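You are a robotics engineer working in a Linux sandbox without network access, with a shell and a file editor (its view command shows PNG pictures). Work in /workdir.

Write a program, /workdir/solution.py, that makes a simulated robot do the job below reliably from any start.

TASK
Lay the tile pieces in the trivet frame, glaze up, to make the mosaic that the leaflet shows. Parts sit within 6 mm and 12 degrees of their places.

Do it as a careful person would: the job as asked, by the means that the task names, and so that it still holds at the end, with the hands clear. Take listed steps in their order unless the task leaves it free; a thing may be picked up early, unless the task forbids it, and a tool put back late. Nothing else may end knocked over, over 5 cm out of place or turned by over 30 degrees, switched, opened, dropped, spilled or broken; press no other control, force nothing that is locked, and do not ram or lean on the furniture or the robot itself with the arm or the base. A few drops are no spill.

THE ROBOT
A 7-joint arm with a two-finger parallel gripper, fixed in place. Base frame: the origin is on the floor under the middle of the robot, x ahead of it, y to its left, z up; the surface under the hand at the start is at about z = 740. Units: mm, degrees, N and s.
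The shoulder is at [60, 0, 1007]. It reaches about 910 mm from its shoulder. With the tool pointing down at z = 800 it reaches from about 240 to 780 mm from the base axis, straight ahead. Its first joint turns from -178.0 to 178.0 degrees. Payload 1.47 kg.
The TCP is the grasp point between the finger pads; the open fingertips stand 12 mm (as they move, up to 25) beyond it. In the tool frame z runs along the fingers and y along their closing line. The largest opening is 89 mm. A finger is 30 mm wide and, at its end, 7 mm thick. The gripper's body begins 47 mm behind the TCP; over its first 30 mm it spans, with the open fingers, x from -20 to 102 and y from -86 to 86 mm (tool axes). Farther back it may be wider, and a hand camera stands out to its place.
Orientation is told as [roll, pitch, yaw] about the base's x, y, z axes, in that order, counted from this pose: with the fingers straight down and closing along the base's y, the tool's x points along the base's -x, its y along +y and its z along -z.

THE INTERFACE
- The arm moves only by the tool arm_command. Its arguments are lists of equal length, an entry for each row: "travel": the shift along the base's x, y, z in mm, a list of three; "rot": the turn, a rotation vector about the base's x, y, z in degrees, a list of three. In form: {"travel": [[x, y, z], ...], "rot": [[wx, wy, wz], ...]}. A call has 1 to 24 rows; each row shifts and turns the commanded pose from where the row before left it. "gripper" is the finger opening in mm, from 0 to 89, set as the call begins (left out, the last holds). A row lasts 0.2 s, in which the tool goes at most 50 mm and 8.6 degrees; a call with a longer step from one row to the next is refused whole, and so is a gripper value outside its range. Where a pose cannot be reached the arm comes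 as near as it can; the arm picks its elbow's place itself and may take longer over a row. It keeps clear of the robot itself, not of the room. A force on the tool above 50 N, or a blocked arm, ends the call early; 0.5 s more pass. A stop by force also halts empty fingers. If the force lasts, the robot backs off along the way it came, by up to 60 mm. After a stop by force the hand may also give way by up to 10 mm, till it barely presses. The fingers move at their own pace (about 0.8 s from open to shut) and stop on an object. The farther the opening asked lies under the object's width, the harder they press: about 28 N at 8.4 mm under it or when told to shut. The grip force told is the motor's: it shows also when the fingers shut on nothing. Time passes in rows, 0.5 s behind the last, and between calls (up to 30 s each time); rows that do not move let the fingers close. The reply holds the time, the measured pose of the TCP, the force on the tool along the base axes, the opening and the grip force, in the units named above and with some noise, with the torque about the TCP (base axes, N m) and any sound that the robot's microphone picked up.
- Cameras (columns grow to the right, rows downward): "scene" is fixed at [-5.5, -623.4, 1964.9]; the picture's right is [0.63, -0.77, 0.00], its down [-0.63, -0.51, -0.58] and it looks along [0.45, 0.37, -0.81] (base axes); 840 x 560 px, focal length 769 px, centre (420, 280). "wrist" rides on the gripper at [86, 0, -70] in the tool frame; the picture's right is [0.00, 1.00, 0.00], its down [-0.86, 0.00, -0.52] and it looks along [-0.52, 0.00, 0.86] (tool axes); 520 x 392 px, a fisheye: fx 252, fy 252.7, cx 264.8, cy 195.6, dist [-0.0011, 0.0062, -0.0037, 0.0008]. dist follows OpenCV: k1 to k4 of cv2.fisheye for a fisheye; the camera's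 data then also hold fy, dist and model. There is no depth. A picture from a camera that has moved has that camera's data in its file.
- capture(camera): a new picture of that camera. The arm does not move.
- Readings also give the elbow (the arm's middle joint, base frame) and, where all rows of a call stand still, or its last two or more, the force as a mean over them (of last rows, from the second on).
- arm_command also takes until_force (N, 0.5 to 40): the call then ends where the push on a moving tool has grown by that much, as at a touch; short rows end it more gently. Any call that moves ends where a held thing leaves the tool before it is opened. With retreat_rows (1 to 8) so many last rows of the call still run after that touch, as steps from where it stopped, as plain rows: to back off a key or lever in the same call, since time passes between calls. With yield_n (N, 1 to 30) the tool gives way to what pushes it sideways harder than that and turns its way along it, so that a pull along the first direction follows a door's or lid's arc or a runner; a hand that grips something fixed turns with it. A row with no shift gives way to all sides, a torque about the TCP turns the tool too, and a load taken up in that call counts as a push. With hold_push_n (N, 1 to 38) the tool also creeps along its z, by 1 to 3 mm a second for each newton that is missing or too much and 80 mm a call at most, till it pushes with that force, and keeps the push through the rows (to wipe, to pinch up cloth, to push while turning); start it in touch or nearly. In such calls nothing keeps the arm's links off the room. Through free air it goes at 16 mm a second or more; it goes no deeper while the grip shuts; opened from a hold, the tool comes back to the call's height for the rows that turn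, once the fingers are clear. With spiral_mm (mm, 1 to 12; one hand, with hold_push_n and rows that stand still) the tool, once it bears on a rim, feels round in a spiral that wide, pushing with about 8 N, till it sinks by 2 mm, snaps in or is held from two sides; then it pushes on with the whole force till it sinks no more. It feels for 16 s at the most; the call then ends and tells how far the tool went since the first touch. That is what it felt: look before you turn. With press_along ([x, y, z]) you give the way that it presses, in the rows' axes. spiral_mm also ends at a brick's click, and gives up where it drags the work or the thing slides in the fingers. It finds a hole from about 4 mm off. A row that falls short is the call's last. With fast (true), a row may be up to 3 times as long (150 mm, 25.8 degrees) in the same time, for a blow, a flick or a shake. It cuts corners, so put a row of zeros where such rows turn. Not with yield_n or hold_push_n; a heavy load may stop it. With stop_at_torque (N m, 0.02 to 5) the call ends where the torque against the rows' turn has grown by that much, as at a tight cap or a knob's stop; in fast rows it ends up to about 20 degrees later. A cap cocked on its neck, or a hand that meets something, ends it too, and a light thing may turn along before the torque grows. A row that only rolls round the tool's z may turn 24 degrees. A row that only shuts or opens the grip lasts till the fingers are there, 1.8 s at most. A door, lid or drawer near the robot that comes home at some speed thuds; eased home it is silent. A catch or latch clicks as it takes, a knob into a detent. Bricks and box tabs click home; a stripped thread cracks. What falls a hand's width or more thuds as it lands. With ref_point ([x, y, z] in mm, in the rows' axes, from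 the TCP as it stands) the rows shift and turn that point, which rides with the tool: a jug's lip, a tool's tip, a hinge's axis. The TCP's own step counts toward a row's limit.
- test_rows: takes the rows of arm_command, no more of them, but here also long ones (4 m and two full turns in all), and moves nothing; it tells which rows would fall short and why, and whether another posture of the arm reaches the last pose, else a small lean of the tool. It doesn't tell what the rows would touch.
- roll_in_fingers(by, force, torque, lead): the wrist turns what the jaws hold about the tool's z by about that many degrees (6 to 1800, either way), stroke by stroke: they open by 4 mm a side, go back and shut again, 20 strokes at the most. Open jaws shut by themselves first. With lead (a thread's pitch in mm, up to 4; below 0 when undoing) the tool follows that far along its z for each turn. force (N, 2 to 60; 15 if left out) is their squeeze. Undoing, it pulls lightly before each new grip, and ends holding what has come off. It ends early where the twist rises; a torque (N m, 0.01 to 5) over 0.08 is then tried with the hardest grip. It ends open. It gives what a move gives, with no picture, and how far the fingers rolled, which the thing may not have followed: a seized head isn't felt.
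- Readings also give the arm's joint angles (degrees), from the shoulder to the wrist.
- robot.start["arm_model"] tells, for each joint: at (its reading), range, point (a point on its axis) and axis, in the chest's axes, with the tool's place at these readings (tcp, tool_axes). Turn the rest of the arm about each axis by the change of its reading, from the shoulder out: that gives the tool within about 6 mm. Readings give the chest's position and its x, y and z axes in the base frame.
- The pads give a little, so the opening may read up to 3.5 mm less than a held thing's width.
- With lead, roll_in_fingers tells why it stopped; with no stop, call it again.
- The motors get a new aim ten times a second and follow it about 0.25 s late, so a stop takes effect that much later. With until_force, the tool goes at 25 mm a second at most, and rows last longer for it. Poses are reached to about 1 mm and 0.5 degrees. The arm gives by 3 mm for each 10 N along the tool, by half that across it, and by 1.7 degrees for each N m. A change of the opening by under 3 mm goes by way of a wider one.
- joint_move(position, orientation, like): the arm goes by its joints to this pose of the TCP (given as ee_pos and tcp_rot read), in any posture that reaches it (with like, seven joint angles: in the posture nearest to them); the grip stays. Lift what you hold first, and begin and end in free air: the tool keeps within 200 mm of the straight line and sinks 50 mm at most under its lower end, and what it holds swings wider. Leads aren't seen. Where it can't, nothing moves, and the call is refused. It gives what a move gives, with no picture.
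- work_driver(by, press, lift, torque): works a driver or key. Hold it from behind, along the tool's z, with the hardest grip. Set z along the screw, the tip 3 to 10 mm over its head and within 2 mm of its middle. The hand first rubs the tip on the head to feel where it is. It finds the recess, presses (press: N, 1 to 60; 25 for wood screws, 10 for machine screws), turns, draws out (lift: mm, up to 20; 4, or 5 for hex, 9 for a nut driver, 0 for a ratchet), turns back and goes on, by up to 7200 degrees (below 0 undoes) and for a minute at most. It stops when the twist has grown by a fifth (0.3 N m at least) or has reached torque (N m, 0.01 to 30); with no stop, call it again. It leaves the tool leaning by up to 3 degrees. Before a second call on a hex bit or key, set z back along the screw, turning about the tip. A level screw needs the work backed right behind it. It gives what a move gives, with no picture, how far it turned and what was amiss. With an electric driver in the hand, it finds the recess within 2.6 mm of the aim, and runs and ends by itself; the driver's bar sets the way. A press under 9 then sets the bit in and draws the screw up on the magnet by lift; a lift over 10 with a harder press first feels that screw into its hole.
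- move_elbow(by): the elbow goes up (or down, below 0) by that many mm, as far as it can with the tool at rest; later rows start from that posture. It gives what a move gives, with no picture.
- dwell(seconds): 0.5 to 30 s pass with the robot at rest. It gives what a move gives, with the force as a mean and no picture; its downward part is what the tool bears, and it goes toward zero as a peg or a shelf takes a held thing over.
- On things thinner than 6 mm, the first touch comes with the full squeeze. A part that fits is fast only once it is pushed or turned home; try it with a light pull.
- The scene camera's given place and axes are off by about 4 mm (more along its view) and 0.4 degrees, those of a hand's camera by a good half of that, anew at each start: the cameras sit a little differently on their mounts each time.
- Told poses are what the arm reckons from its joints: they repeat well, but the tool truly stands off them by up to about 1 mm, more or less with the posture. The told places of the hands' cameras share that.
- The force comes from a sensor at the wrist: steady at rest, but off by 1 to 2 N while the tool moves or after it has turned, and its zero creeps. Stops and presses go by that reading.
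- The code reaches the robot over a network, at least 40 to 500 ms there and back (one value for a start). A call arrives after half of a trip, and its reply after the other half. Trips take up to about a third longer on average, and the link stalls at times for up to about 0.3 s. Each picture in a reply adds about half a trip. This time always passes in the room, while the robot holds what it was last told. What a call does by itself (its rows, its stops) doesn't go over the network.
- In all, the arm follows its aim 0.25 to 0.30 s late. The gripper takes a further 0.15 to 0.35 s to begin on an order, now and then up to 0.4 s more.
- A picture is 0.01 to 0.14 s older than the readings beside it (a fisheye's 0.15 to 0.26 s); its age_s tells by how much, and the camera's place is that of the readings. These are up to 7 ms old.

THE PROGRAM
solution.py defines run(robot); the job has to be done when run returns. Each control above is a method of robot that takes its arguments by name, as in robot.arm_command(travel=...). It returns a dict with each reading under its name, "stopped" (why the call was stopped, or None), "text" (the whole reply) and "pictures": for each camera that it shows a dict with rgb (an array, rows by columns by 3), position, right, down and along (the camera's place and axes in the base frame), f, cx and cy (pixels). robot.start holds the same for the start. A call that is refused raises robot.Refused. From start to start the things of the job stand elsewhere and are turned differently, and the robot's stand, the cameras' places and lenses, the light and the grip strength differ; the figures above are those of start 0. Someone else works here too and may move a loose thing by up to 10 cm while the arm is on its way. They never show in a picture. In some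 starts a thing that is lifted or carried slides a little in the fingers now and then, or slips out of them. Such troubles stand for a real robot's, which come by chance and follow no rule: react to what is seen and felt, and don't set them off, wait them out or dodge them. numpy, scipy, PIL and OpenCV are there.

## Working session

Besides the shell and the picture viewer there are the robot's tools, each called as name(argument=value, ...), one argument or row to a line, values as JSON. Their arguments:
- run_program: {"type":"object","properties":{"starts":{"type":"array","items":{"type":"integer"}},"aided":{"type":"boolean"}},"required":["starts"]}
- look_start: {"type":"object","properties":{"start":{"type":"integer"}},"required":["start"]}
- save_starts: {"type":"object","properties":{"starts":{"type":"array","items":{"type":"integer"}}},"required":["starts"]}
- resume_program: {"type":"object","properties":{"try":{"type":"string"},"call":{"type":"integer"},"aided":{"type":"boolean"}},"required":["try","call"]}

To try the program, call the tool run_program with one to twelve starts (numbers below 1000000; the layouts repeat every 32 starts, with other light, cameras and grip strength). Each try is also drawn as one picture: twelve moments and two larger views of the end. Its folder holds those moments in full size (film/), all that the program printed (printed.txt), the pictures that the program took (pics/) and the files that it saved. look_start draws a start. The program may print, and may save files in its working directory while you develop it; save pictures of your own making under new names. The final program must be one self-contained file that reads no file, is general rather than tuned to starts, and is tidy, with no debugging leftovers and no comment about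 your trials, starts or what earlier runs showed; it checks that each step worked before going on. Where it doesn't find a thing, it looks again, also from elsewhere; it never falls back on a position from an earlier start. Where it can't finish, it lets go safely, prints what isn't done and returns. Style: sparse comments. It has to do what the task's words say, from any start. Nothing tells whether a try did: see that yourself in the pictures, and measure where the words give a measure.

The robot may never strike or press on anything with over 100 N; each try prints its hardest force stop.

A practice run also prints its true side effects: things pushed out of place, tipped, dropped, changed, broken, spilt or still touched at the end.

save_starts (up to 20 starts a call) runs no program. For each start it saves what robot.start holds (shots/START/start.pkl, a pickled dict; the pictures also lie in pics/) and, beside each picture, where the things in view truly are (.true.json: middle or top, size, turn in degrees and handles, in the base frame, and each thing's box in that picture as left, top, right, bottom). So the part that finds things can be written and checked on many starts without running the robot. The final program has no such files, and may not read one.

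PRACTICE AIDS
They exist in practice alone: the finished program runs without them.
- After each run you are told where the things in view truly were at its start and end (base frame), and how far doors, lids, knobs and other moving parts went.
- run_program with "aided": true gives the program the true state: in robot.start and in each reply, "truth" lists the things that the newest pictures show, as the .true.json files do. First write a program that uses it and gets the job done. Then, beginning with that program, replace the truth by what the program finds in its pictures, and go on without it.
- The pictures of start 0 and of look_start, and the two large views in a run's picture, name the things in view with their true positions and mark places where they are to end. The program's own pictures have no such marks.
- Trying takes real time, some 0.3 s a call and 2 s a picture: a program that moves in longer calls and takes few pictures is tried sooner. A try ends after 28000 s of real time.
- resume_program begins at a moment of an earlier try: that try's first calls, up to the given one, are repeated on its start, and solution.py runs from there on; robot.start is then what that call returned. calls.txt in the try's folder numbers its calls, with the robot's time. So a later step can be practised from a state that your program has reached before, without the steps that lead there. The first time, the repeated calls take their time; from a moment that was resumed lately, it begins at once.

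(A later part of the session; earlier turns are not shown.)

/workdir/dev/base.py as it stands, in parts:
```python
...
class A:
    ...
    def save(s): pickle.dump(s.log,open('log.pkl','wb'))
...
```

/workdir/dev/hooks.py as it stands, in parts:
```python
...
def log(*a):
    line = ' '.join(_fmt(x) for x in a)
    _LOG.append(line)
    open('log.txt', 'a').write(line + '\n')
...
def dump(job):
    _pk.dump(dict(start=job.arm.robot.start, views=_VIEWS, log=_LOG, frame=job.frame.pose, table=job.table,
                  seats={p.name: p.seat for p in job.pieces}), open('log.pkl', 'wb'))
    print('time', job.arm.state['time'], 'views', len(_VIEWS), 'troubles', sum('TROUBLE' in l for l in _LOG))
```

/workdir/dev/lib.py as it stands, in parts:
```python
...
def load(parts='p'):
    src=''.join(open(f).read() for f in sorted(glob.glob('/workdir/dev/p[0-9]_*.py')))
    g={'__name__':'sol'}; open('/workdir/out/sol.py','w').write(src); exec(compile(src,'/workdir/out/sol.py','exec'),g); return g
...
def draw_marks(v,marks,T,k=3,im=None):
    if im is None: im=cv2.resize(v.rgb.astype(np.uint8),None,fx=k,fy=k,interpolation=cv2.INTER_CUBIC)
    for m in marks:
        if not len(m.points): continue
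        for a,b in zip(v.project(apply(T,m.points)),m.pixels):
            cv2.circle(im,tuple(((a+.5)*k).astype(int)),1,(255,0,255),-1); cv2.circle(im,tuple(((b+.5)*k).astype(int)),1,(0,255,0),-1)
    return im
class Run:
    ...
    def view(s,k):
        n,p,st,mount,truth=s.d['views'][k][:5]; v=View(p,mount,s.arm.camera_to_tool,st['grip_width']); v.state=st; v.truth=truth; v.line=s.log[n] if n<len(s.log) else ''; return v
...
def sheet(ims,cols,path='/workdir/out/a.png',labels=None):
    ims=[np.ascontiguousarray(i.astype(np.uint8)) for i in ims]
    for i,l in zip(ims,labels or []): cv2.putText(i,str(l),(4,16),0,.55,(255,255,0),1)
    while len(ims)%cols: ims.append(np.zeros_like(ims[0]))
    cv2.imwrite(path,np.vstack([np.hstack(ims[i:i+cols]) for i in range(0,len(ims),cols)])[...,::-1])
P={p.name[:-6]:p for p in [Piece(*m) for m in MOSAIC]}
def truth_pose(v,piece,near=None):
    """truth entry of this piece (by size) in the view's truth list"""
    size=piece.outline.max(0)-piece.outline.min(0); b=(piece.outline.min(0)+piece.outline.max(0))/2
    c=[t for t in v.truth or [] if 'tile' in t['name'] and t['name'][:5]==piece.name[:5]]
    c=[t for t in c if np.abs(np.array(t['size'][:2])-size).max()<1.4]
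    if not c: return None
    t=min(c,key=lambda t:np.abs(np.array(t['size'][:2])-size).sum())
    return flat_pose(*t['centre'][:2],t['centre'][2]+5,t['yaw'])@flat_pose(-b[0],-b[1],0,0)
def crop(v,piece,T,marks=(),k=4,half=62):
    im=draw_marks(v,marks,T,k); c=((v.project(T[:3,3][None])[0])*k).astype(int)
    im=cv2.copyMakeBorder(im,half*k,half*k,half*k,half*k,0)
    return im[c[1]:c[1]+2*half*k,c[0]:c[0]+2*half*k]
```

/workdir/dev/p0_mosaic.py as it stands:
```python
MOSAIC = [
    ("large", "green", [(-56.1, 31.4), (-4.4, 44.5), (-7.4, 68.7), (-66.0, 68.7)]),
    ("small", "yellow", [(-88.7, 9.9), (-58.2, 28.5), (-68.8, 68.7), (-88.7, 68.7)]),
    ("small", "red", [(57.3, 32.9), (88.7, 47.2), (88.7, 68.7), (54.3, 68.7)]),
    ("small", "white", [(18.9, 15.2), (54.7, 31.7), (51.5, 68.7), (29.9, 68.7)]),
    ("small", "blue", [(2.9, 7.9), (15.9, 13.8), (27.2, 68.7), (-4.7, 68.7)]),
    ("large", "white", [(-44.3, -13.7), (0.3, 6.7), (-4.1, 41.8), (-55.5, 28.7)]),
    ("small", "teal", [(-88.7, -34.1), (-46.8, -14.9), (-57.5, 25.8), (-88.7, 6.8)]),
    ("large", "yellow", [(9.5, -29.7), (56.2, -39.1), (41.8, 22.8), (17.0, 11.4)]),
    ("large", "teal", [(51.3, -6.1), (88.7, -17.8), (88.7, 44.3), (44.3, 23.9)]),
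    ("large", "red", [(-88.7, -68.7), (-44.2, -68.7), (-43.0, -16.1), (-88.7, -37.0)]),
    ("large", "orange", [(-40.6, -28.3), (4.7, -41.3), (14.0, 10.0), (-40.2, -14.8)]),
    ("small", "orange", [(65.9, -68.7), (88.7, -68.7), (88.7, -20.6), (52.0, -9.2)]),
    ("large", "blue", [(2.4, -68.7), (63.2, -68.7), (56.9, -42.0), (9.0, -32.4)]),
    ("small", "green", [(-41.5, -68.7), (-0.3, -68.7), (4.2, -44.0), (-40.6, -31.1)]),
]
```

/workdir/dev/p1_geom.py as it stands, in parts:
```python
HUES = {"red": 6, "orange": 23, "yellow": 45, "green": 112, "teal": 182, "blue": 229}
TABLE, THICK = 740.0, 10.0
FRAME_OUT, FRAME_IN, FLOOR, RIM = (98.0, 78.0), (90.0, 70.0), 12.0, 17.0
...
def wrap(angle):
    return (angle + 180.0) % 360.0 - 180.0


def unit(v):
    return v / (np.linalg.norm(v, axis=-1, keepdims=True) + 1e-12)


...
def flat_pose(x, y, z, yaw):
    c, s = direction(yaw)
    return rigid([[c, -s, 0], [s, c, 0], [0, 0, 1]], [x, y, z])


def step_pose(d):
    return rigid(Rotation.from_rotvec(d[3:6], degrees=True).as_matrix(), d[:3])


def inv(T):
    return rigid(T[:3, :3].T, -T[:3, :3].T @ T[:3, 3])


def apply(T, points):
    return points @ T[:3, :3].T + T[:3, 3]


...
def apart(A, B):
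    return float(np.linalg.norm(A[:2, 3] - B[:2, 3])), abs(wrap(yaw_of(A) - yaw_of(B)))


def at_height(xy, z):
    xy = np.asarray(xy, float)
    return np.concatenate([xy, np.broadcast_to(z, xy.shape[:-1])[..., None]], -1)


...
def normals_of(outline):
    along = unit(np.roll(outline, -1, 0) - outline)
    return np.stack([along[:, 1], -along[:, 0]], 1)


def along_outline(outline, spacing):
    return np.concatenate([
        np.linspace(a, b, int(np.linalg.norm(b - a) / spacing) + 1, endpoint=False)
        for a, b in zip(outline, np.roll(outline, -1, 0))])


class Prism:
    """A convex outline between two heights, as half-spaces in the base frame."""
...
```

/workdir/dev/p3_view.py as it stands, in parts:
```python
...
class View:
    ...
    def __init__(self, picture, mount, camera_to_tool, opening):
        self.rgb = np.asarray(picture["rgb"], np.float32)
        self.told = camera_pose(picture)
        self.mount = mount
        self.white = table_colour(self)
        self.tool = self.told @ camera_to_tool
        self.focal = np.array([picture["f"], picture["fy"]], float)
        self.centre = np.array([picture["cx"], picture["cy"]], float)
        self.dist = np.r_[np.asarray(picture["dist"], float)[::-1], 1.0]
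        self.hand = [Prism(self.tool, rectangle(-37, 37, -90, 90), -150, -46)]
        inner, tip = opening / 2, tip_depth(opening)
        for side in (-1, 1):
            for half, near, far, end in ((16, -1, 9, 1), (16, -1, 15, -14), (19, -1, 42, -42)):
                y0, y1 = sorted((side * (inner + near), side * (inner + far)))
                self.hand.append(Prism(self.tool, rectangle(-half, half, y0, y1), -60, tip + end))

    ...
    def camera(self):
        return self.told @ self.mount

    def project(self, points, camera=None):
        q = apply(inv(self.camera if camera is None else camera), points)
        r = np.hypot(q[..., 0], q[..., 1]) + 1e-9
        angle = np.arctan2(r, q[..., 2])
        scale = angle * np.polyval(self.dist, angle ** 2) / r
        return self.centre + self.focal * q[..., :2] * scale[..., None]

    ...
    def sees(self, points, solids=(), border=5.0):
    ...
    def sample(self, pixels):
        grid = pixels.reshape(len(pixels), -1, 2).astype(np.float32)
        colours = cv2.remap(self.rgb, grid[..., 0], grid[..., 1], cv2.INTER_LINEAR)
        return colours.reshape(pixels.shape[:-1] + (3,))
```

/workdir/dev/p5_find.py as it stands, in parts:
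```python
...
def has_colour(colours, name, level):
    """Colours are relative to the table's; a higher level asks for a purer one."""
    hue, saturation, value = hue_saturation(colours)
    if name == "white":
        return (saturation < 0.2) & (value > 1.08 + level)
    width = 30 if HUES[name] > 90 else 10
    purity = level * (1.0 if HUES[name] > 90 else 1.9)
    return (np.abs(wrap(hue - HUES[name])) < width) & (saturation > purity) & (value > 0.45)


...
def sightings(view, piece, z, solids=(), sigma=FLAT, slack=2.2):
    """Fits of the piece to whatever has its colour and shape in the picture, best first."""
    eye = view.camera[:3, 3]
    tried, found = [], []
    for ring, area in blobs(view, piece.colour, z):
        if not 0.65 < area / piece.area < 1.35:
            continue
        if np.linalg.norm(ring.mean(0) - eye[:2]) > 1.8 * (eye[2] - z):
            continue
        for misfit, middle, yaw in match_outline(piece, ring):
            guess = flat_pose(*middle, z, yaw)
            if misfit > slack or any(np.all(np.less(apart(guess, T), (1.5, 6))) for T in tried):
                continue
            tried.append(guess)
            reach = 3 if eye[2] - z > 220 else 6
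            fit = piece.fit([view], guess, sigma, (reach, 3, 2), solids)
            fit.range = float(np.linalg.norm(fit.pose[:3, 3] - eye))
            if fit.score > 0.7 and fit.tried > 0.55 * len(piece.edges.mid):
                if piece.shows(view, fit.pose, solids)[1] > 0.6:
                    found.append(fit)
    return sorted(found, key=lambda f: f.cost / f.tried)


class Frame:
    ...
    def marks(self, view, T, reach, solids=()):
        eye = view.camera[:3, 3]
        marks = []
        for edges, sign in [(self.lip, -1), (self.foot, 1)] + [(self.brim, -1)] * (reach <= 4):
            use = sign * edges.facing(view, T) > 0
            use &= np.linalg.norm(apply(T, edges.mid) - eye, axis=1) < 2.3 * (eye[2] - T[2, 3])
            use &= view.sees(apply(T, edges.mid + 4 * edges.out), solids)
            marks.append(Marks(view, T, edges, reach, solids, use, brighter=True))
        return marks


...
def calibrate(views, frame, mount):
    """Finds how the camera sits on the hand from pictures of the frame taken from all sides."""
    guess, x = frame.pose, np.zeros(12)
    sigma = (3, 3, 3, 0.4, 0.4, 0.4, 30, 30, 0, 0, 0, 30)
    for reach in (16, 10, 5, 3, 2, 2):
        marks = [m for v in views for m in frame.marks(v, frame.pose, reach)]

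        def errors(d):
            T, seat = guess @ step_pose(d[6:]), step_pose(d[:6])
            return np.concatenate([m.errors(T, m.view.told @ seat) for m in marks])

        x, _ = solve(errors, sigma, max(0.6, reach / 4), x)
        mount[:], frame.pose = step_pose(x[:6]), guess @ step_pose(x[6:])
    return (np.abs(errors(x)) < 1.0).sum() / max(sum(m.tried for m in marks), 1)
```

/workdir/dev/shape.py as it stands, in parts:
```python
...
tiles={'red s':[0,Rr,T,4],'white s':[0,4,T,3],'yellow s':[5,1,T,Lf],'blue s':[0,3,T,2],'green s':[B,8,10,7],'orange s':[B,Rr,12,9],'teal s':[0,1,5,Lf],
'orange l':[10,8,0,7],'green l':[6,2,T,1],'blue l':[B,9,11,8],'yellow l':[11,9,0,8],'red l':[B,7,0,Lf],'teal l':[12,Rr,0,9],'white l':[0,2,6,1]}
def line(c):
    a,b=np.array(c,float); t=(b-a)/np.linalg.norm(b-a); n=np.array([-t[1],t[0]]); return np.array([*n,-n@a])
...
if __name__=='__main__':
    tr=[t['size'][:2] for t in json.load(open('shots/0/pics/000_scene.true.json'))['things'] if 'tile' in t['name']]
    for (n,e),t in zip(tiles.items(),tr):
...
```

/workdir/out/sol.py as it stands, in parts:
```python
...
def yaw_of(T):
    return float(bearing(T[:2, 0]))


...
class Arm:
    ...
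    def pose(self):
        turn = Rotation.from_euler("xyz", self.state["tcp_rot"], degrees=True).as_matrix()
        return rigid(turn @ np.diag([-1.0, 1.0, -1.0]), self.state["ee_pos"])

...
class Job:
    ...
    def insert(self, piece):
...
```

View /workdir/out/a.png

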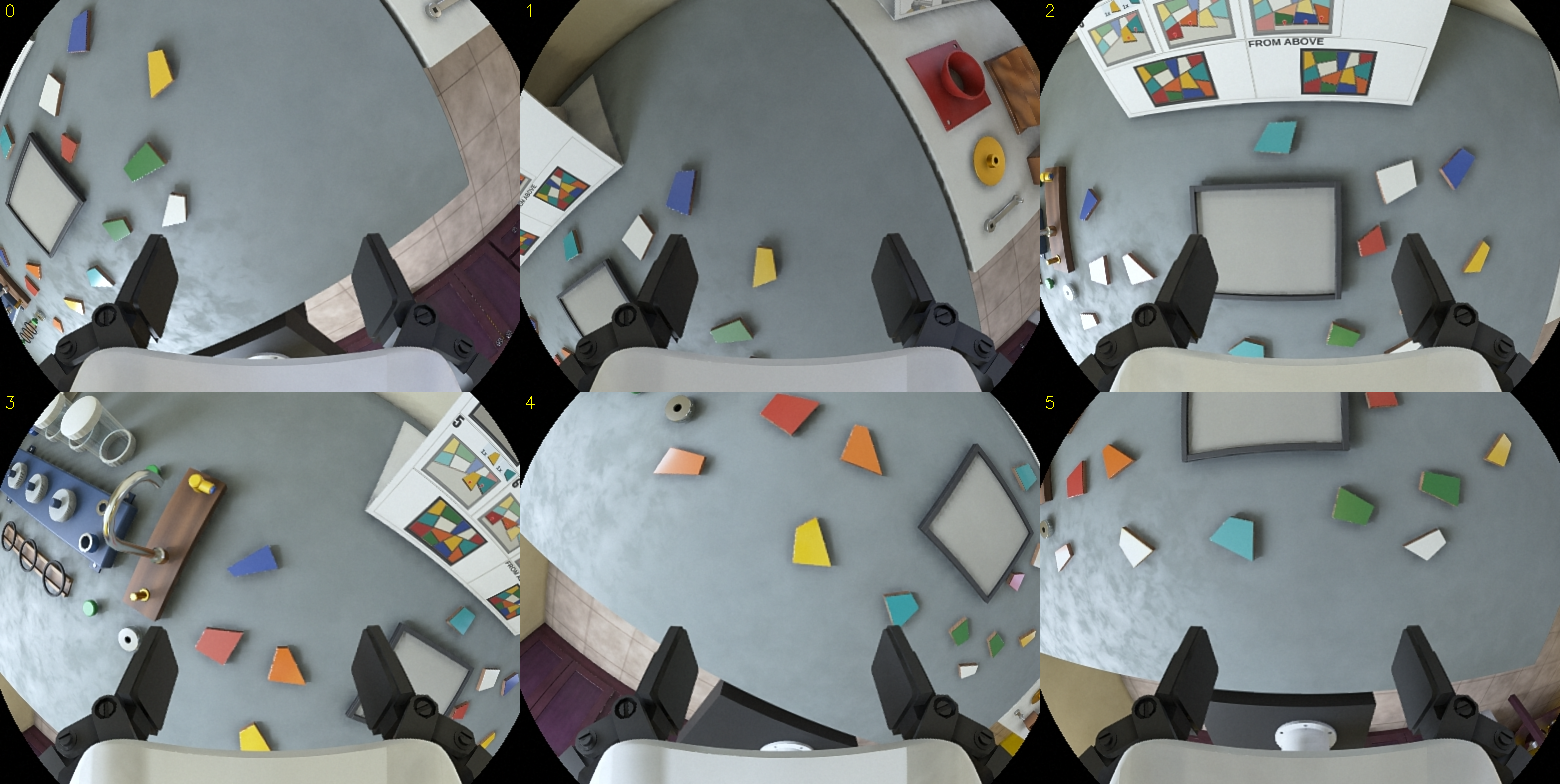

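```bash
cd /workdir; cp -r dev dev_v1; cat > dev/p4_fit.py <<'E'
# ---------------------------------------------------------------- fitting edges

class Edges:
    """Short stretches of a body's level edges, in its own axes."""

    def __init__(self, outline, z, length, skip, inward=False):
        mid, half, out = [], [], []
        for a, b, normal in zip(outline, np.roll(outline, -1, 0), normals_of(outline)):
            along = unit(b - a)
            a, b = a + skip * along, b - skip * along
            count = max(1, round(np.linalg.norm(b - a) / length))
            for k in range(count):
                mid.append(a + (b - a) * (k + 0.5) / count)
                half.append((b - a) / count / 2)
                out.append(-normal if inward else normal)
        self.mid, self.half, self.out = at_height(mid, z), at_height(half, 0), at_height(out, 0)

    def facing(self, view, T):
        """Whether the camera looks onto the wall under each stretch."""
        return ((apply(inv(T), view.camera[:3, 3]) - self.mid) * self.out).sum(1) > 0

    def in_sight(self, view, T, solids, aside=0.0):
        return np.logical_and(*(view.sees(apply(T, self.mid + aside * self.out + end), solids)
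                                for end in (self.half, -self.half)))

    def across(self, view, T):
        """Each stretch in the picture: its middle, its run and its outward normal."""
        middle, ahead, behind, outside = (view.project(apply(T, self.mid + step))
                                          for step in (0.0, self.half, -self.half, self.out))
        normals = unit(ahead - behind)[:, ::-1] * [1, -1]
        normals *= np.sign(((outside - middle) * normals).sum(1))[:, None]
        return middle, ahead - behind, normals


class Marks:
    """The steps in colour that a picture shows across the stretches, within reach pixels."""

    def __init__(self, view, T, edges, use, reach, shade=1.0, brighter=False, outermost=False):
        self.view, self.points = view, edges.mid[use]
        self.centres, along, self.normals = (a[use] for a in edges.across(view, T))
        count = 2 * int(np.ceil(reach))
        self.offsets = np.arange(-count, count + 1) / 2.0
        self.peaks = np.zeros((len(self.points), len(self.offsets)))
        self.found = np.zeros(len(self.points), bool)
        self.shifts = np.zeros(len(self.points))
        if not len(self.points):
            return
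        offsets = np.arange(-count - 3, count + 4) / 2.0
        grid = (self.centres[:, None, None] + self.normals[:, None, None] * offsets[:, None]
                + along[:, None, None] * np.linspace(-0.42, 0.42, 7)[:, None, None])
        profile = view.sample(grid).mean(1)
        profile -= (1.0 - shade) * profile.mean(-1, keepdims=True)
        step = profile[:, 2:] - profile[:, :-2]
        size = np.linalg.norm(step, axis=-1)
        if brighter:
            size *= step.sum(-1) > 0
        inner = size[:, 2:-2]
        self.peaks = inner * ((inner >= size[:, 1:-3]) & (inner > size[:, 3:-1]) & (inner > 3.0))
        clear = self.peaks > 0.45 * size.max(1, keepdims=True)
        self.found = clear.any(1)
        last = len(self.offsets) - 1 - clear[:, ::-1].argmax(1)
        pick = np.where(np.broadcast_to(outermost, use.shape)[use], last, clear.argmax(1)) + 2
        rows, window = np.arange(len(pick)), pick[:, None] + np.arange(-2, 3)
        weight = (step[rows[:, None], window] * unit(step[rows, pick])[:, None]).sum(-1)
        weight = np.maximum(weight - 0.4 * weight[:, 2:3], 0.0) + 1e-9
        self.shifts = (weight * offsets[window + 1]).sum(1) / weight.sum(1)

    def offsets_at(self, T, camera=None):
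        seen = self.view.project(apply(T, self.points), camera)
        return ((seen - self.centres) * self.normals).sum(1)

    def errors(self, T, camera=None):
        return (self.offsets_at(T, camera) - self.shifts)[self.found]

    def votes(self, T, moves, blur):
        """How many stretches fall on a step after each move in x, y and yaw."""
        rates = [self.offsets_at(T @ flat_pose(x, y, 0.0, yaw)) for x, y, yaw in np.eye(3)]
        index = np.rint(2.0 * (moves @ np.array(rates) - self.offsets[0])).astype(int)
        nearness = np.maximum(1.0 - np.abs(self.offsets[:, None] - self.offsets) / blur, 0.0)
        support = ((1.0 - np.exp(-self.peaks / 12.0))[:, :, None] * nearness).max(1, initial=0.0)
        return support[np.arange(len(support)), np.clip(index, 0, len(self.offsets) - 1)].sum(1)


def solve(errors, sigma, scale, start=None):
    """Robust least squares about a prior of zero; a sigma of 0 holds that unknown still."""
    sigma = np.asarray(sigma, float)
    free = np.flatnonzero(sigma)
    x = np.zeros(len(sigma)) if start is None else np.array(start, float)
    base = errors(x)
    slopes = np.stack([(errors(x + 0.01 * np.eye(len(x))[k]) - base) / 0.01 for k in free], 1)
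    prior = np.diag(sigma[free] ** -2.0)
    step = np.zeros(len(free))
    for width in (4 * scale, 2 * scale, scale, scale, scale):
        weight = 1.0 / (1.0 + ((base + slopes @ step) / width) ** 2) ** 2
        normal = slopes.T @ (slopes * weight[:, None]) + prior
        step = -np.linalg.solve(normal, slopes.T @ (weight * base) + prior @ x[free])
    x[free] += step
    return x


def vote(marks_at, guess, mm, degrees, pixels_per_mm):
    """The pose within that shift and turn of the guess that the most edges speak for."""
    steps = np.linspace(-1.0, 1.0, 17)
    moves = np.stack(np.meshgrid(steps, steps, steps), -1).reshape(-1, 3)
    total = -0.7 * (moves ** 2).sum(1)
    moves = moves * [mm, mm, degrees]
    for marks in marks_at(guess, 2.0 + pixels_per_mm * (mm + 0.4 * degrees)):
        total = total + marks.votes(guess, moves, 1.6 + pixels_per_mm * mm / 12.0)
    x, y, yaw = moves[total.argmax()]
    return guess @ flat_pose(x, y, 0.0, yaw)


class Fit:
    """The pose near a guess at which a body's edges best lie on those in the pictures."""

    def __init__(self, marks_at, guess, sigma, reaches):
        x = np.zeros(6)
        for reach in reaches:
            marks = marks_at(guess @ step_pose(x), reach)

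            def errors(d):
                return np.concatenate([m.errors(guess @ step_pose(d)) for m in marks])

            x = solve(errors, sigma, max(0.9, reach / 4), x)
        self.pose = guess @ step_pose(x)
        self.marks = marks  #DEV
        miss = np.abs(errors(x))
        self.tried = sum(len(m.points) for m in marks)
        self.hits = int((miss < 1.0).sum())
        self.score = self.hits / max(self.tried, 1)
        self.cost = 1.0 - np.maximum(1.0 - (miss / 1.2) ** 2, 0.0).sum() / max(self.tried, 1)


FLAT = (30, 30, 0, 0, 0, 30)
FREE = (30, 30, 10, 15, 15, 30)


class Piece:
    """A tile piece; its own origin is the middle of its glazed face."""

    def __init__(self, size, colour, corners):
        corners = np.array(corners, float)
        m = cv2.moments(corners.astype(np.float32))
        middle = np.array([m["m10"], m["m01"]]) / m["m00"]
        self.name, self.colour, self.area = f"{size} {colour} piece", colour, m["m00"]
        self.outline = corners - middle
        self.place = flat_pose(*middle, FLOOR + THICK, 0.0)
        self.top = Edges(self.outline, -BEVEL, 5.0, 1.5)
        self.bottom = Edges(self.outline, -THICK, 5.0, 1.5)
        self.pose = None
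        self.seat = None

    def solid(self, T, grow=0.0):
        return Prism(T, self.outline, -THICK, 0.0, grow)

    def marks(self, view, T, reach, solids=()):
        """Marks on the glaze's edge, and on the foot of the sides that show."""
        middle, _, normals = self.top.across(view, T)
        side = ((view.project(apply(T, self.bottom.mid)) - middle) * normals).sum(1)
        shade = 1.0 if self.colour == "white" else 0.3
        return [Marks(view, T, self.top, self.top.in_sight(view, T, solids), reach, shade,
                      outermost=(side < 0.7) | (side > 4.5)),
                Marks(view, T, self.bottom, self.bottom.in_sight(view, T, solids) & (side > 4.5),
                      reach, 0.5)]

    def fit(self, views, guess, sigma=FLAT, spans=((2.5, 4.0),), solids=()):
        def marks_at(T, reach):
            return [m for view in views for m in self.marks(view, T, reach, solids)]

        distance = min(np.linalg.norm(guess[:3, 3] - view.camera[:3, 3]) for view in views)
        for mm, degrees in spans:
            guess = vote(marks_at, guess, mm, degrees, views[0].focal[0] / distance)
        fit = Fit(marks_at, guess, sigma, (2, 2) if sigma == FLAT else (4, 3, 2, 2))
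        fit.distance = distance
        fit.good = fit.score > 0.65 and fit.hits > 0.45 * len(self.top.mid)
        return fit

    def shows(self, view, T, solids=()):
        """The shares of the face that are in sight, and of those that have its colour."""
        ring = along_outline(self.outline, 8.0)
        points = apply(T, at_height(np.vstack([0.8 * ring, 0.45 * ring]), 0.0))
        seen = view.sees(points, solids)
        if seen.sum() < 4:
            return 0.0, 0.0
        match = has_colour(view.sample(view.project(points[seen])) / view.white, self.colour, 0.12)
        return float(seen.mean()), float(match.mean())


E
python - <<'E'
import re
def sub(f,a,b,n=1):
    s=open('/workdir/dev/'+f).read(); assert a in s,(f,a); open('/workdir/dev/'+f,'w').write(s.replace(a,b))
sub('p1_geom.py','TABLE, THICK = 740.0, 10.0','TABLE, THICK, BEVEL = 740.0, 10.0, 0.7')
sub('p1_geom.py','HUES = {"red": 6, "orange": 23, "yellow": 45, "green": 112, "teal": 182, "blue": 229}',
 'HUES = {"red": (-15, 15), "orange": (13, 33), "yellow": (35, 58), "green": (80, 145),\n        "teal": (152, 205), "blue": (205, 260)}')
sub('p5_find.py','''    width = 30 if HUES[name] > 90 else 10
    purity = level * (1.0 if HUES[name] > 90 else 1.9)
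    return (np.abs(wrap(hue - HUES[name])) < width) & (saturation > purity) & (value > 0.45)''','''    low, high = HUES[name]
    purity = level * (1.0 if low > 60 else 1.9)
    return ((hue - low) % 360 < high - low) & (saturation > purity) & (value > 0.45)''')
sub('p5_find.py','''            reach = 3 if eye[2] - z > 220 else 6
            fit = piece.fit([view], guess, sigma, (reach, 3, 2), solids)
            fit.range = float(np.linalg.norm(fit.pose[:3, 3] - eye))
            if fit.score > 0.7 and fit.tried > 0.55 * len(piece.edges.mid):
                if piece.shows(view, fit.pose, solids)[1] > 0.6:
                    found.append(fit)
    return sorted(found, key=lambda f: f.cost / f.tried)''','''            fit = piece.fit([view], guess, sigma, solids=solids)
            if fit.good and piece.shows(view, fit.pose, solids)[1] > 0.6:
                found.append(fit)
    return sorted(found, key=lambda f: f.cost)''')
sub('p5_find.py','''        for edges, sign in [(self.lip, -1), (self.foot, 1)] + [(self.brim, -1)] * (reach <= 4):
            use = sign * edges.facing(view, T) > 0
            use &= np.linalg.norm(apply(T, edges.mid) - eye, axis=1) < 2.3 * (eye[2] - T[2, 3])
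            use &= view.sees(apply(T, edges.mid + 4 * edges.out), solids)
            marks.append(Marks(view, T, edges, reach, solids, use, brighter=True))''','''        for edges in [self.lip, self.foot] + [self.brim] * (reach <= 4):
            use = edges.facing(view, T) == (edges is self.foot)
            use &= np.linalg.norm(apply(T, edges.mid) - eye, axis=1) < 2.3 * (eye[2] - T[2, 3])
            use &= edges.in_sight(view, T, solids, -1.0) & edges.in_sight(view, T, solids, 3.5)
            marks.append(Marks(view, T, edges, use, reach, brighter=True))''')
sub('p5_find.py','x, _ = solve(','x = solve(')
sub('p5_find.py','sum(m.tried for m in marks)','sum(len(m.points) for m in marks)')
sub('p3_view.py','((16, -1, 9, 1), (16, -1, 15, -14), (19, -1, 42, -42))','((16, 1.2, 9, 1), (16, 1.2, 15, -14), (19, 0, 42, -42))')
sub('lib.py','zip(v.project(apply(T,m.points)),m.pixels)','zip(v.project(apply(T,m.points))[m.found],(m.centres+m.normals*m.shifts[:,None])[m.found])')
E
cat > dev/t5.py <<'E'
import sys,time; sys.path.insert(0,'dev'); from lib import *
np.set_printoptions(precision=1,suppress=True)
def closeups(r):
    out=[]; 
    for k in range(9,len(r)):
        n=r.d['views'][k][0]; name=[l for l in r.log[:n] if l.endswith('piece') and not l.startswith(' ')]
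        if not name or n>=len(r.log): continue
        kind=r.log[n].split()[0]
        if kind in('hover','held','frame'): out.append((k,name[-1][:-6],kind))
    return out
if __name__=='__main__':
  r=Run(sys.argv[1]); rng=np.random.default_rng(0); bad=0; N=0; t0=time.time(); seen={}
  for k,n,kind in closeups(r):
    seen[n,kind]=seen.get((n,kind),0)+1
    if seen[n,kind]>3: continue
    v=r.view(k); p=P[n]; T=truth_pose(v,p)
    if T is None: continue
    f=p.fit([v],T); o=[]
    for i in range(6):
        g=p.fit([v],T@flat_pose(*rng.uniform(-5,5,2),0,rng.uniform(-9,9)),spans=((8,14),(2.5,4))); d=apart(g.pose,f.pose); N+=1
        if d[0]>.7 or d[1]>1: bad+=1; o.append('%.1f/%.1f(%.2f)'%(*d,g.score))
    if o or f.score<.8: print(k,n,kind,'%.2f %d'%(f.score,f.tried),(inv(v.tool)@f.pose-inv(v.tool)@T)[:2,3],*o)
  print(bad,N,(time.time()-t0)/N)
E
python dev/t5.py 008
```

```text
20 small red held 0.77 30 [-1.3  1. ]
26 small red held 0.77 30 [-1.4  1. ]
45 large white held 0.72 43 [-1.3 -0.7] 5.8/0.5(0.78) 5.8/0.7(0.78) 5.8/0.5(0.78)
46 large white held 0.72 43 [-1.3 -0.3]
47 large white held 0.79 43 [-1.1  0.3] 3.3/0.0(0.73)
56 large yellow held 0.67 39 [-1.   0.2]
57 large yellow held 0.79 39 [-0.8 -0.4]
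58 large yellow held 0.74 39 [2.3 0.3] 4.5/0.0(0.67) 4.4/0.0(0.74) 4.4/0.1(0.74) 4.4/0.0(0.69) 4.3/0.2(0.72) 4.5/0.0(0.74)
63 large teal held 0.66 47 [ 0.  -0.4]
64 large teal frame 0.62 34 [-1.5  0. ]
105 large orange held 0.72 43 [-1.2  0.2]
118 large blue held 0.67 42 [-0.3  0.7] 10.7/0.8(0.68) 10.6/0.8(0.68) 10.6/0.8(0.68)
119 large blue frame 0.64 33 [-1.   0.8] 1.6/0.3(0.64) 1.6/0.4(0.64)
124 small green frame 0.61 28 [0.3 0.5] 1.9/4.1(0.54)
16 414 0.01502257383963912
```

```bash
cd /workdir; cat > dev/bundle.py <<'E'
import sys,time; sys.path.insert(0,'dev'); from lib import *
import shape, gen_mosaic
np.set_printoptions(precision=2,suppress=True,linewidth=200)
def key(n): s,c=n.split(); return f'{c} {s[0]}'
def collect(runs):
    obs=[]
    for name in runs:
        r=Run(name); seen={}
        for k in range(6,len(r)):
            v=r.view(k)
            for n,p in P.items():
                T=truth_pose(v,p)
                if T is None: continue
                d=np.linalg.norm(T[:3,3]-v.camera[:3,3]); h=v.camera[2,3]-T[2,3]
                if d>200 or d>1.6*h: continue
                if abs(T[2,3]-750)>.1 and abs(T[2,3]-762)>.1: continue
                tag=(n,tuple((v.tool[:3,3]/8).round()),round(yaw_of(v.tool)/8))
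                if tag in seen: continue
                seen[tag]=1
                T[2,3]+=r.d['table']-740
                f=p.fit([v],T)
                if f.score<.6 or f.tried<20 or apart(f.pose,T)[0]>2.5: continue
                ms=p.marks(v,f.pose,3); rows=[]
                for j,m in enumerate(ms):
                    pts=m.points[m.found]
                    if not len(pts): continue
                    nr=normals_of(p.outline); e=np.abs(pts[:,:2]@nr.T-(nr*p.outline).sum(1)).argmin(1)
                    err=m.errors(f.pose)
                    def rate(dp): return ((v.project(apply(f.pose,pts+dp))-v.project(apply(f.pose,pts)))*m.normals[m.found]).sum(1)
                    ro=rate(at_height(nr[e],0)); rz=rate(np.array([0,0,1.]))
                    J=np.stack([m.errors(f.pose@flat_pose(*a[:2],0,a[2]))-err for a in np.eye(3)],1)
                    side=-rz*9.3
                    cls=np.where(j==1,3,np.where(side>4.5,0,np.where(side>.7,1,2)))
                    rows.append(np.c_[err,ro,rz,J,e,cls,pts[:,:2]+p.place[:2,3]])
                obs.append((n,np.vstack(rows),d,name))
    return obs
def adjust(obs,free_edges=False):
    cuts0=np.array(shape.cuts,float)
    def cuts_of(x):
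        c=cuts0.copy()
        for i in range(13):
            nrm=shape.line(c[i])[:2]; c[i,0]+=nrm*x[2*i]; c[i,1]+=nrm*x[2*i+1]
        return c
    def outward(x,n,rows):
        poly=shape.poly(cuts_of(x),shape.tiles[key(n)],G[0]+x[26],G[1]+x[27]); nr=normals_of(poly); e=rows[:,6].astype(int)
        return ((poly[e]-rows[:,8:10])*nr[e]).sum(1)
    NP=28+8
    D=[]
    for n,rows,d,_ in obs:
        x=np.zeros(28); b=outward(x,n,rows); J=np.stack([(outward(x+.01*np.eye(28)[i],n,rows)-b)/.01 for i in range(28)],1)*rows[:,1:2]
        cls=rows[:,7]; X=np.c_[J,(cls==0)*rows[:,2],(cls==1)*1.,(cls==2)*rows[:,1]*0,(cls==3)*rows[:,2],(cls==2)*rows[:,2],np.zeros((len(rows),3))]
        D.append((rows[:,0]+b*rows[:,1],X,rows[:,3:6]))
    x=np.zeros(NP); W=[np.ones(len(d[0])) for d in D]
    for it in range(12):
        A=np.diag(np.r_[np.full(26,1/1.**2),np.full(10,1/2.**2)]); g=np.zeros(NP); Q=[]
        for (e,X,J),w in zip(D,W):
            K=np.linalg.inv(J.T@(J*w[:,None])+1e-3*np.eye(3))@(J*w[:,None]).T; M=np.eye(len(e))-J@K; Q.append(M)
            A+=(M@X).T@((M@X)*w[:,None]); g+=(M@X).T@(w*(M@e))
        x=-np.linalg.solve(A,g); R=[M@(e+X@x) for M,(e,X,J) in zip(Q,D)]; W=[1/(1+(r/.9)**2)**2 for r in R]
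    return x,R,cuts_of(x),np.sqrt(np.diag(np.linalg.inv(A)))
G=[2.7,1.35]
if __name__=='__main__':
    obs=collect(sys.argv[1:]); pickle.dump(obs,open('out/obs.pkl','wb')); print(len(obs),'obs')
    x,R,cuts,sd=adjust(obs); print('cuts',x[:26]); print('gap,wall',x[26:28]+G,'z facing, thin px, -, z bottom, z silh',x[28:33],sd[26:33])
    allr=np.concatenate(R); cls=np.concatenate([o[1][:,7] for o in obs])
    for c in range(4): print('class',c,(cls==c).sum(),'mad',np.median(np.abs(allr[cls==c])).round(2),'<1',(np.abs(allr[cls==c])<1).mean().round(2))
    tr=dict(zip(TRUTH_ORDER,[t['size'][:2] for t in json.load(open('shots/0/pics/000_scene.true.json'))['things'] if 'tile' in t['name']]))
    for n in P:
        idx=[i for i,o in enumerate(obs) if o[0]==n]; r=np.concatenate([R[i]/obs[i][1][:,1] for i in idx]); e=np.concatenate([obs[i][1][:,6] for i in idx])
        print(n,len(idx),np.array([np.median(r[e==j]) for j in range(4)]),np.ptp(shape.poly(cuts,shape.tiles[key(n)],*(x[26:28]+G)),axis=0),tr[n])
    np.save('out/cuts_new.npy',cuts[:13])
E
python dev/bundle.py 008
```

```text
152 obs
cuts [ 0.54  0.59 -0.65  0.2   0.5  -0.38  0.18 -0.31 -0.31 -0.34  0.45  0.38  0.43  0.44 -0.29  0.03 -0.33 -0.56 -0.56 -0.44  0.07  0.58 -0.09  0.34  0.77 -0.36]
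gap,wall [2.26 1.58] z facing, thin px, -, z bottom, z silh [ 0.05 -0.15 -0.   -0.31  0.09] [0.14 0.21 0.31 0.12 2.   0.34 0.29]
class 0 820 mad 0.24 <1 0.85
class 1 656 mad 0.11 <1 0.96
class 2 3003 mad 0.13 <1 0.91
class 3 660 mad 0.22 <1 0.8
large green 17 [ 0.03 -0.18 -0.02 -0.09] [62.68 36.99] [61.0, 37.0]
small yellow 17 [ 0.03 -0.89  0.08 -0.02] [30.17 58.08] [30.0, 58.0]
small red 9 [ 0.1  -0.07  0.11 -0.02] [34.69 35.43] [35.0, 35.0]
small white 19 [-0.04 -0.   -0.04 -0.01] [36.19 53.03] [36.0, 53.0]
small blue 15 [-0.04 -0.12 -0.01 -0.04] [31.94 60.44] [32.0, 60.0]
large white 16 [-0.01  0.05  0.    0.04] [56.16 55.99] [56.0, 56.0]
small teal 16 [0.03 0.02 0.03 0.02] [41.94 60.  ] [42.0, 60.0]
large yellow 12 [-0.01  0.01 -0.03  0.01] [47.12 62.32] [47.0, 62.0]
large teal 2 [ 0.03  0.03  0.01 -0.  ] [45.06 63.3 ] [45.0, 63.0]
large red 5 [ 0.03 -0.02  0.02 -0.02] [45.4  53.15] [45.0, 53.0]
large orange 15 [ 0.01  0.   -0.   -0.01] [55.08 51.8 ] [55.0, 51.0]Traceback (most recent call last):
  File "/workdir/dev/bundle.py", line 69, in <module>
    idx=[i for i,o in enumerate(obs) if o[0]==n]; r=np.concatenate([R[i]/obs[i][1][:,1] for i in idx]); e=np.concatenate([obs[i][1][:,6] for i in idx])
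                                                    ~~~~~~~~~~~~~~^^^^^^^^^^^^^^^^^^^^^^^^^^^^^^^^^^^^
ValueError: need at least one array to concatenate
```

```bash
cd /workdir; python - <<'E'
s=open('dev/bundle.py').read()
a=s.index('def adjust'); 
s=s[:a]+'''NAMES=list(P)
def poly_of(x,n):
    c=np.array(shape.cuts,float)
    for i in range(13):
        nrm=shape.line(c[i])[:2]; c[i,0]+=nrm*x[2*i]; c[i,1]+=nrm*x[2*i+1]
    p=shape.poly(c,shape.tiles[key(n)],G[0]+x[26],G[1]+x[27]); k=36+8*NAMES.index(n)
    return p+x[k:k+8].reshape(4,2)
def adjust(obs,own=0.25):
    NP=36+8*14; cache={}
    for n in P:
        x=np.zeros(NP); cache[n]=[poly_of(x,n)]+[poly_of(x+.01*np.eye(NP)[i],n) for i in range(NP)]
    def outward(poly,rows):
        e=rows[:,6].astype(int); return ((poly[e]-rows[:,8:10])*normals_of(poly)[e]).sum(1)
    D=[]
    for n,rows,d,_ in obs:
        o=np.stack([outward(p,rows) for p in cache[n]],1); b=o[:,0]; X=(o[:,1:]-o[:,:1])/.01*rows[:,1:2]
        cls=rows[:,7]; X[:,28:33]=np.c_[(cls==0)*rows[:,2],(cls==1)*1.,(cls==2)*0.,(cls==3)*rows[:,2],(cls==2)*rows[:,2]]
        D.append((rows[:,0]+b*rows[:,1],X,rows[:,3:6]))
    W=[np.ones(len(d[0])) for d in D]
    for it in range(12):
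        A=np.diag(np.r_[np.full(26,1/1.**2),np.full(10,1/2.**2),np.full(112,1/own**2)]); g=np.zeros(NP); Q=[]
        for (e,X,J),w in zip(D,W):
            K=np.linalg.inv(J.T@(J*w[:,None])+1e-3*np.eye(3))@(J*w[:,None]).T; M=np.eye(len(e))-J@K; Q.append(M)
            A+=(M@X).T@((M@X)*w[:,None]); g+=(M@X).T@(w*(M@e))
        x=-np.linalg.solve(A,g); R=[M@(e+X@x) for M,(e,X,J) in zip(Q,D)]; W=[1/(1+(r/.9)**2)**2 for r in R]
    return x,R,np.sqrt(np.diag(np.linalg.inv(A)))
G=[2.7,1.35]
if __name__=='__main__':
    obs=collect(sys.argv[1:]); pickle.dump(obs,open('out/obs.pkl','wb')); print(len(obs),'obs')
    x,R,sd=adjust(obs,.5); print('cuts',x[:26]); print('gap,wall',x[26:28]+G,'z facing, thin px, -, z bottom, z silh',x[28:33],sd[26:33])
    allr=np.concatenate(R); cls=np.concatenate([o[1][:,7] for o in obs])
    for c in range(4): print('class',c,(cls==c).sum(),'mad',np.median(np.abs(allr[cls==c])).round(2),np.histogram(allr[cls==c],[-9,-2,-1.5,-1,-.5,0,.5,1,1.5,2,9])[0])
    tr=dict(zip(TRUTH_ORDER,[t['size'][:2] for t in json.load(open('shots/0/pics/000_scene.true.json'))['things'] if 'tile' in t['name']]))
    for k,n in enumerate(P):
        print(n,sum(o[0]==n for o in obs),x[36+8*k:44+8*k],np.ptp(poly_of(x,n),axis=0),tr[n])
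    open('out/mosaic_new.py','w').write('MOSAIC = [\\n'+''.join('    ("%s", "%s", [%s]),\\n'%(*n.split(),', '.join('(%.1f, %.1f)'%tuple(v) for v in poly_of(x,n))) for n in P)+']\\n')
'''
open('dev/bundle.py','w').write(s)
E
python dev/bundle.py 008
```

```text
152 obs
cuts [ 0.4   0.49 -0.17  0.13  0.38  0.13  0.38 -0.08 -0.22 -0.2   0.37  0.32  0.32  0.26 -0.18  0.12 -0.2  -0.37 -0.5  -0.23 -0.09  0.39 -0.08  0.31  0.59 -0.34]
gap,wall [2.26 1.57] z facing, thin px, -, z bottom, z silh [ 0.13 -0.22 -0.   -0.26  0.14] [0.26 0.34 0.33 0.12 2.   0.36 0.3 ]
class 0 820 mad 0.21 [ 57   6  36  60 229 403  25   3   0   1]
class 1 656 mad 0.11 [  0   2   1  10 319 273  16  21  11   3]
class 2 3003 mad 0.12 [ 156   35   25   35 1352 1312   63    4   11   10]
class 3 660 mad 0.23 [  7   7  15  16 260 238  15  14   9  79]
large green 17 [-0.2   0.02  0.38  0.11  0.34 -0.14 -0.51  0.02] [63.23 37.04] [61.0, 37.0]
small yellow 17 [ 0.12  0.06 -0.28  0.12  0.62  0.02 -0.46 -0.19] [30.56 58.13] [30.0, 58.0]
small red 9 [-0.07  0.13  0.08  0.21  0.1  -0.19 -0.1  -0.14] [34.8  35.21] [35.0, 35.0]
small white 19 [ 0.08  0.11  0.04 -0.16  0.05 -0.01 -0.16  0.05] [36.06 52.99] [36.0, 53.0]
small blue 15 [ 0.19 -0.04 -0.12 -0.05  0.25 -0.1  -0.32  0.19] [32.81 60.57] [32.0, 60.0]
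large white 16 [ 0.18  0.15 -0.07 -0.18 -0.3  -0.04  0.19  0.06] [56.16 55.82] [56.0, 56.0]
small teal 16 [ 0.02  0.03 -0.08  0.08 -0.08 -0.14  0.13  0.03] [41.82 60.04] [42.0, 60.0]
large yellow 12 [-0.11 -0.09  0.03 -0.01 -0.04  0.08  0.12  0.01] [47.28 62.38] [47.0, 62.0]
large teal 2 [-0.02  0.13  0.11 -0.09 -0.01 -0.02 -0.07 -0.03] [45.15 63.25] [45.0, 63.0]
large red 5 [ 0.05 -0.04 -0.05 -0.05 -0.08  0.02  0.08  0.08] [45.4  53.12] [45.0, 53.0]
large orange 15 [ 0.06  0.06  0.01  0.11 -0.05 -0.14 -0.01 -0.04] [54.98 51.7 ] [55.0, 51.0]
small orange 0 [-0. -0. -0. -0. -0. -0. -0. -0.] [37.31 60.33] [37.0, 60.0]
large blue 6 [ 0.04 -0.07 -0.03 -0.09 -0.02  0.08  0.01  0.08] [61.18 36.48] [61.0, 36.0]
small green 3 [ 0.07  0.09 -0.06  0.01 -0.01 -0.01  0.   -0.09] [45.68 37.45] [45.0, 37.0]
```

```bash
cd /workdir; sed -i 's/if abs(T\[2,3\]-750)>.1 and abs(T\[2,3\]-762)>.1: continue/if abs(T[2,3]-750)>.1: continue/; s/ms=p.marks(v,f.pose,3)/ms=p.marks(v,f.pose,2)/; s/adjust(obs,.5)/adjust(obs,.15)/' dev/bundle.py; python - <<'E'
s=open('/workdir/dev/p4_fit.py').read()
s=s.replace('''                      reach, 0.5)]''','''                      reach, 0.5, outermost=True)]''')
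open('/workdir/dev/p4_fit.py','w').write(s)
E
python dev/bundle.py 008; cp out/mosaic_new.py dev/p0_mosaic.py;  python dev/t5.py 008
```

```text
63 obs
cuts [ 0.45  0.73 -0.38 -0.09 -0.43 -0.09 -0.39 -0.55 -0.29 -0.24  0.78  0.6   0.61  0.59 -0.37 -0.01 -0.26 -0.23 -0.39  0.06 -0.27  0.33 -0.14  0.26  0.77 -0.32]
gap,wall [2.68 1.36] z facing, thin px, -, z bottom, z silh [-0.01 -0.12 -0.   -0.4   0.21] [0.22 0.3  0.44 0.2  2.   0.47 0.39]
class 0 428 mad 0.25 [  1   2  35  39 115 214  21   1   0   0]
class 1 242 mad 0.1 [  0   0   0   8 111 112   9   1   1   0]
class 2 1194 mad 0.11 [  4   2   2   3 603 555  25   0   0   0]
class 3 427 mad 0.16 [  0   3   4   2 218 197   3   0   0   0]
large green 2 [ 0.01  0.01 -0.01 -0.02 -0.01  0.02  0.01 -0.  ] [61.55 36.78] [61.0, 37.0]
small yellow 5 [-0.    0.    0.    0.01 -0.01 -0.    0.01 -0.  ] [30.09 57.79] [30.0, 58.0]
small red 9 [ 0.01  0.02 -0.01  0.03  0.   -0.03  0.   -0.02] [34.69 35.13] [35.0, 35.0]
small white 4 [ 0.01 -0.   -0.   -0.04 -0.01  0.01 -0.    0.03] [36.01 52.97] [36.0, 53.0]
small blue 3 [ 0.02  0.01 -0.03  0.01 -0.01 -0.    0.01 -0.02] [31.88 60.18] [32.0, 60.0]
large white 5 [ 0.02  0.01  0.   -0.04 -0.02  0.03 -0.    0.01] [55.99 55.65] [56.0, 56.0]
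small teal 8 [-0.01 -0.01 -0.01 -0.   -0.04 -0.    0.06  0.01] [41.65 59.86] [42.0, 60.0]
large yellow 2 [-0.01 -0.03  0.   -0.02 -0.    0.04  0.01  0.01] [46.86 62.12] [47.0, 62.0]
large teal 2 [-0.01  0.01  0.02 -0.01  0.01 -0.01 -0.02  0.  ] [44.93 63.14] [45.0, 63.0]
large red 5 [ 0.   -0.02 -0.   -0.02 -0.    0.02  0.    0.03] [45.32 53.01] [45.0, 53.0]
large orange 9 [ 0.    0.01  0.01  0.02 -0.   -0.02 -0.01 -0.01] [54.75 51.53] [55.0, 51.0]
small orange 0 [-0. -0. -0. -0. -0. -0. -0. -0.] [37.08 60.35] [37.0, 60.0]
large blue 6 [-0.   -0.03 -0.   -0.03  0.01  0.03 -0.01  0.03] [61.07 36.26] [61.0, 36.0]
small green 3 [ 0.    0.02  0.    0.01  0.01 -0.01 -0.01 -0.02] [45.5  37.33] [45.0, 37.0]
18 small yellow frame 0.79 28 [-1.4  0. ]
45 large white held 0.74 43 [-1.4 -0.7] 5.8/0.6(0.81) 5.8/0.4(0.81)
46 large white held 0.72 43 [-1.4 -0.3]
47 large white held 0.74 43 [-1.2  0.3]
58 large yellow held 0.69 39 [2.2 0.3] 3.2/0.1(0.67) 4.2/0.1(0.50) 3.3/0.1(0.69) 4.4/0.1(0.55) 4.5/0.1(0.57) 3.3/0.1(0.67)
64 large teal frame 0.73 33 [-0.9 -0.5]
118 large blue held 0.57 42 [-0.7  0.6] 9.7/0.4(0.72) 9.8/0.3(0.69) 9.6/0.4(0.72)
119 large blue frame 0.70 33 [0.1 1.1] 1.1/1.7(0.64)
123 small green held 0.97 37 [-1.4  0.2] 2.4/0.4(0.82)
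124 small green frame 0.61 28 [0.2 0.6]
13 414 0.014361322789952375
```

```bash
cd /workdir; python - <<'E'
import sys; sys.path.insert(0,'dev'); from lib import *
r=Run('008'); ims=[];L=[]
for k,n in ((45,'large white'),(58,'large yellow'),(118,'large blue')):
    v=r.view(k); p=P[n]; T=truth_pose(v,p); f=p.fit([v],T); print(k,n,f.score,(f.pose-T)[:3,3].round(1),T[:3,3].round(1), [m.errors(f.pose).round(1) for m in f.marks])
    ims.append(crop(v,p,f.pose,f.marks,k=4,half=75)); L.append(k)
sheet(ims,3,labels=L)
E
```

```text
45 large white 0.7441860465116279 [-1.5  0.5  0. ] [ 723.9 -121.6  751. ] [array([-0.7, -0.7, -0.7, -0.6, -0.6, -0.8, -0.7, -0.7, -0.7,  0.1,  0.1,
        0.1, -0. ,  0.1, -0.3, -1.3, -1.4, -1.2, -1.2, -1.1, -1. , -0.2,
       -1.2, -1.2, -1.3,  0.3, -0.9, -2.1, -0.1, -0.1, -0. , -0. ]), array([ 0. , -0.1,  0. ,  0. ,  0. ,  0. ,  0.2, -0.1, -0. ,  0. ])]
58 large yellow 0.6923076923076923 [2.2 0.4 0. ] [633.9  17.2 779. ] [array([-0.4, -0.1, -0. , -0. ,  0.1,  0. , -0.4, -0.1, -0.2, -0.1, -0.1,
        0.3,  0.9,  0.5,  0.4, -0.1, -0.1,  2. , -0.5, -0.4, -0. , -0.1,
       -0.2, -0. ,  1.2]), array([ 0.5,  0. , -0.3, -0.8, -1.1])]
118 large blue 0.5714285714285714 [-0.5 -0.8  0. ] [585.2  17.4 771. ] [array([-1.9, -1.8, -2. , -2. , -2.1, -2.1, -2.1, -2.1, -2.1, -2.1, -2.1,
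       -2.1, -1.2, -1. , -0.6, -0.2, -0. , -0.1, -0.7, -1. , -1. , -1.1,
       -1.1, -1. , -1. , -1.4,  0.5, -0.4, -0.1, -0.3, -0.3, -0.4, -0. ]), array([0.2, 0.3, 0.2, 0.2, 0.2, 0.2, 0.1, 0.4, 0.2])]
```

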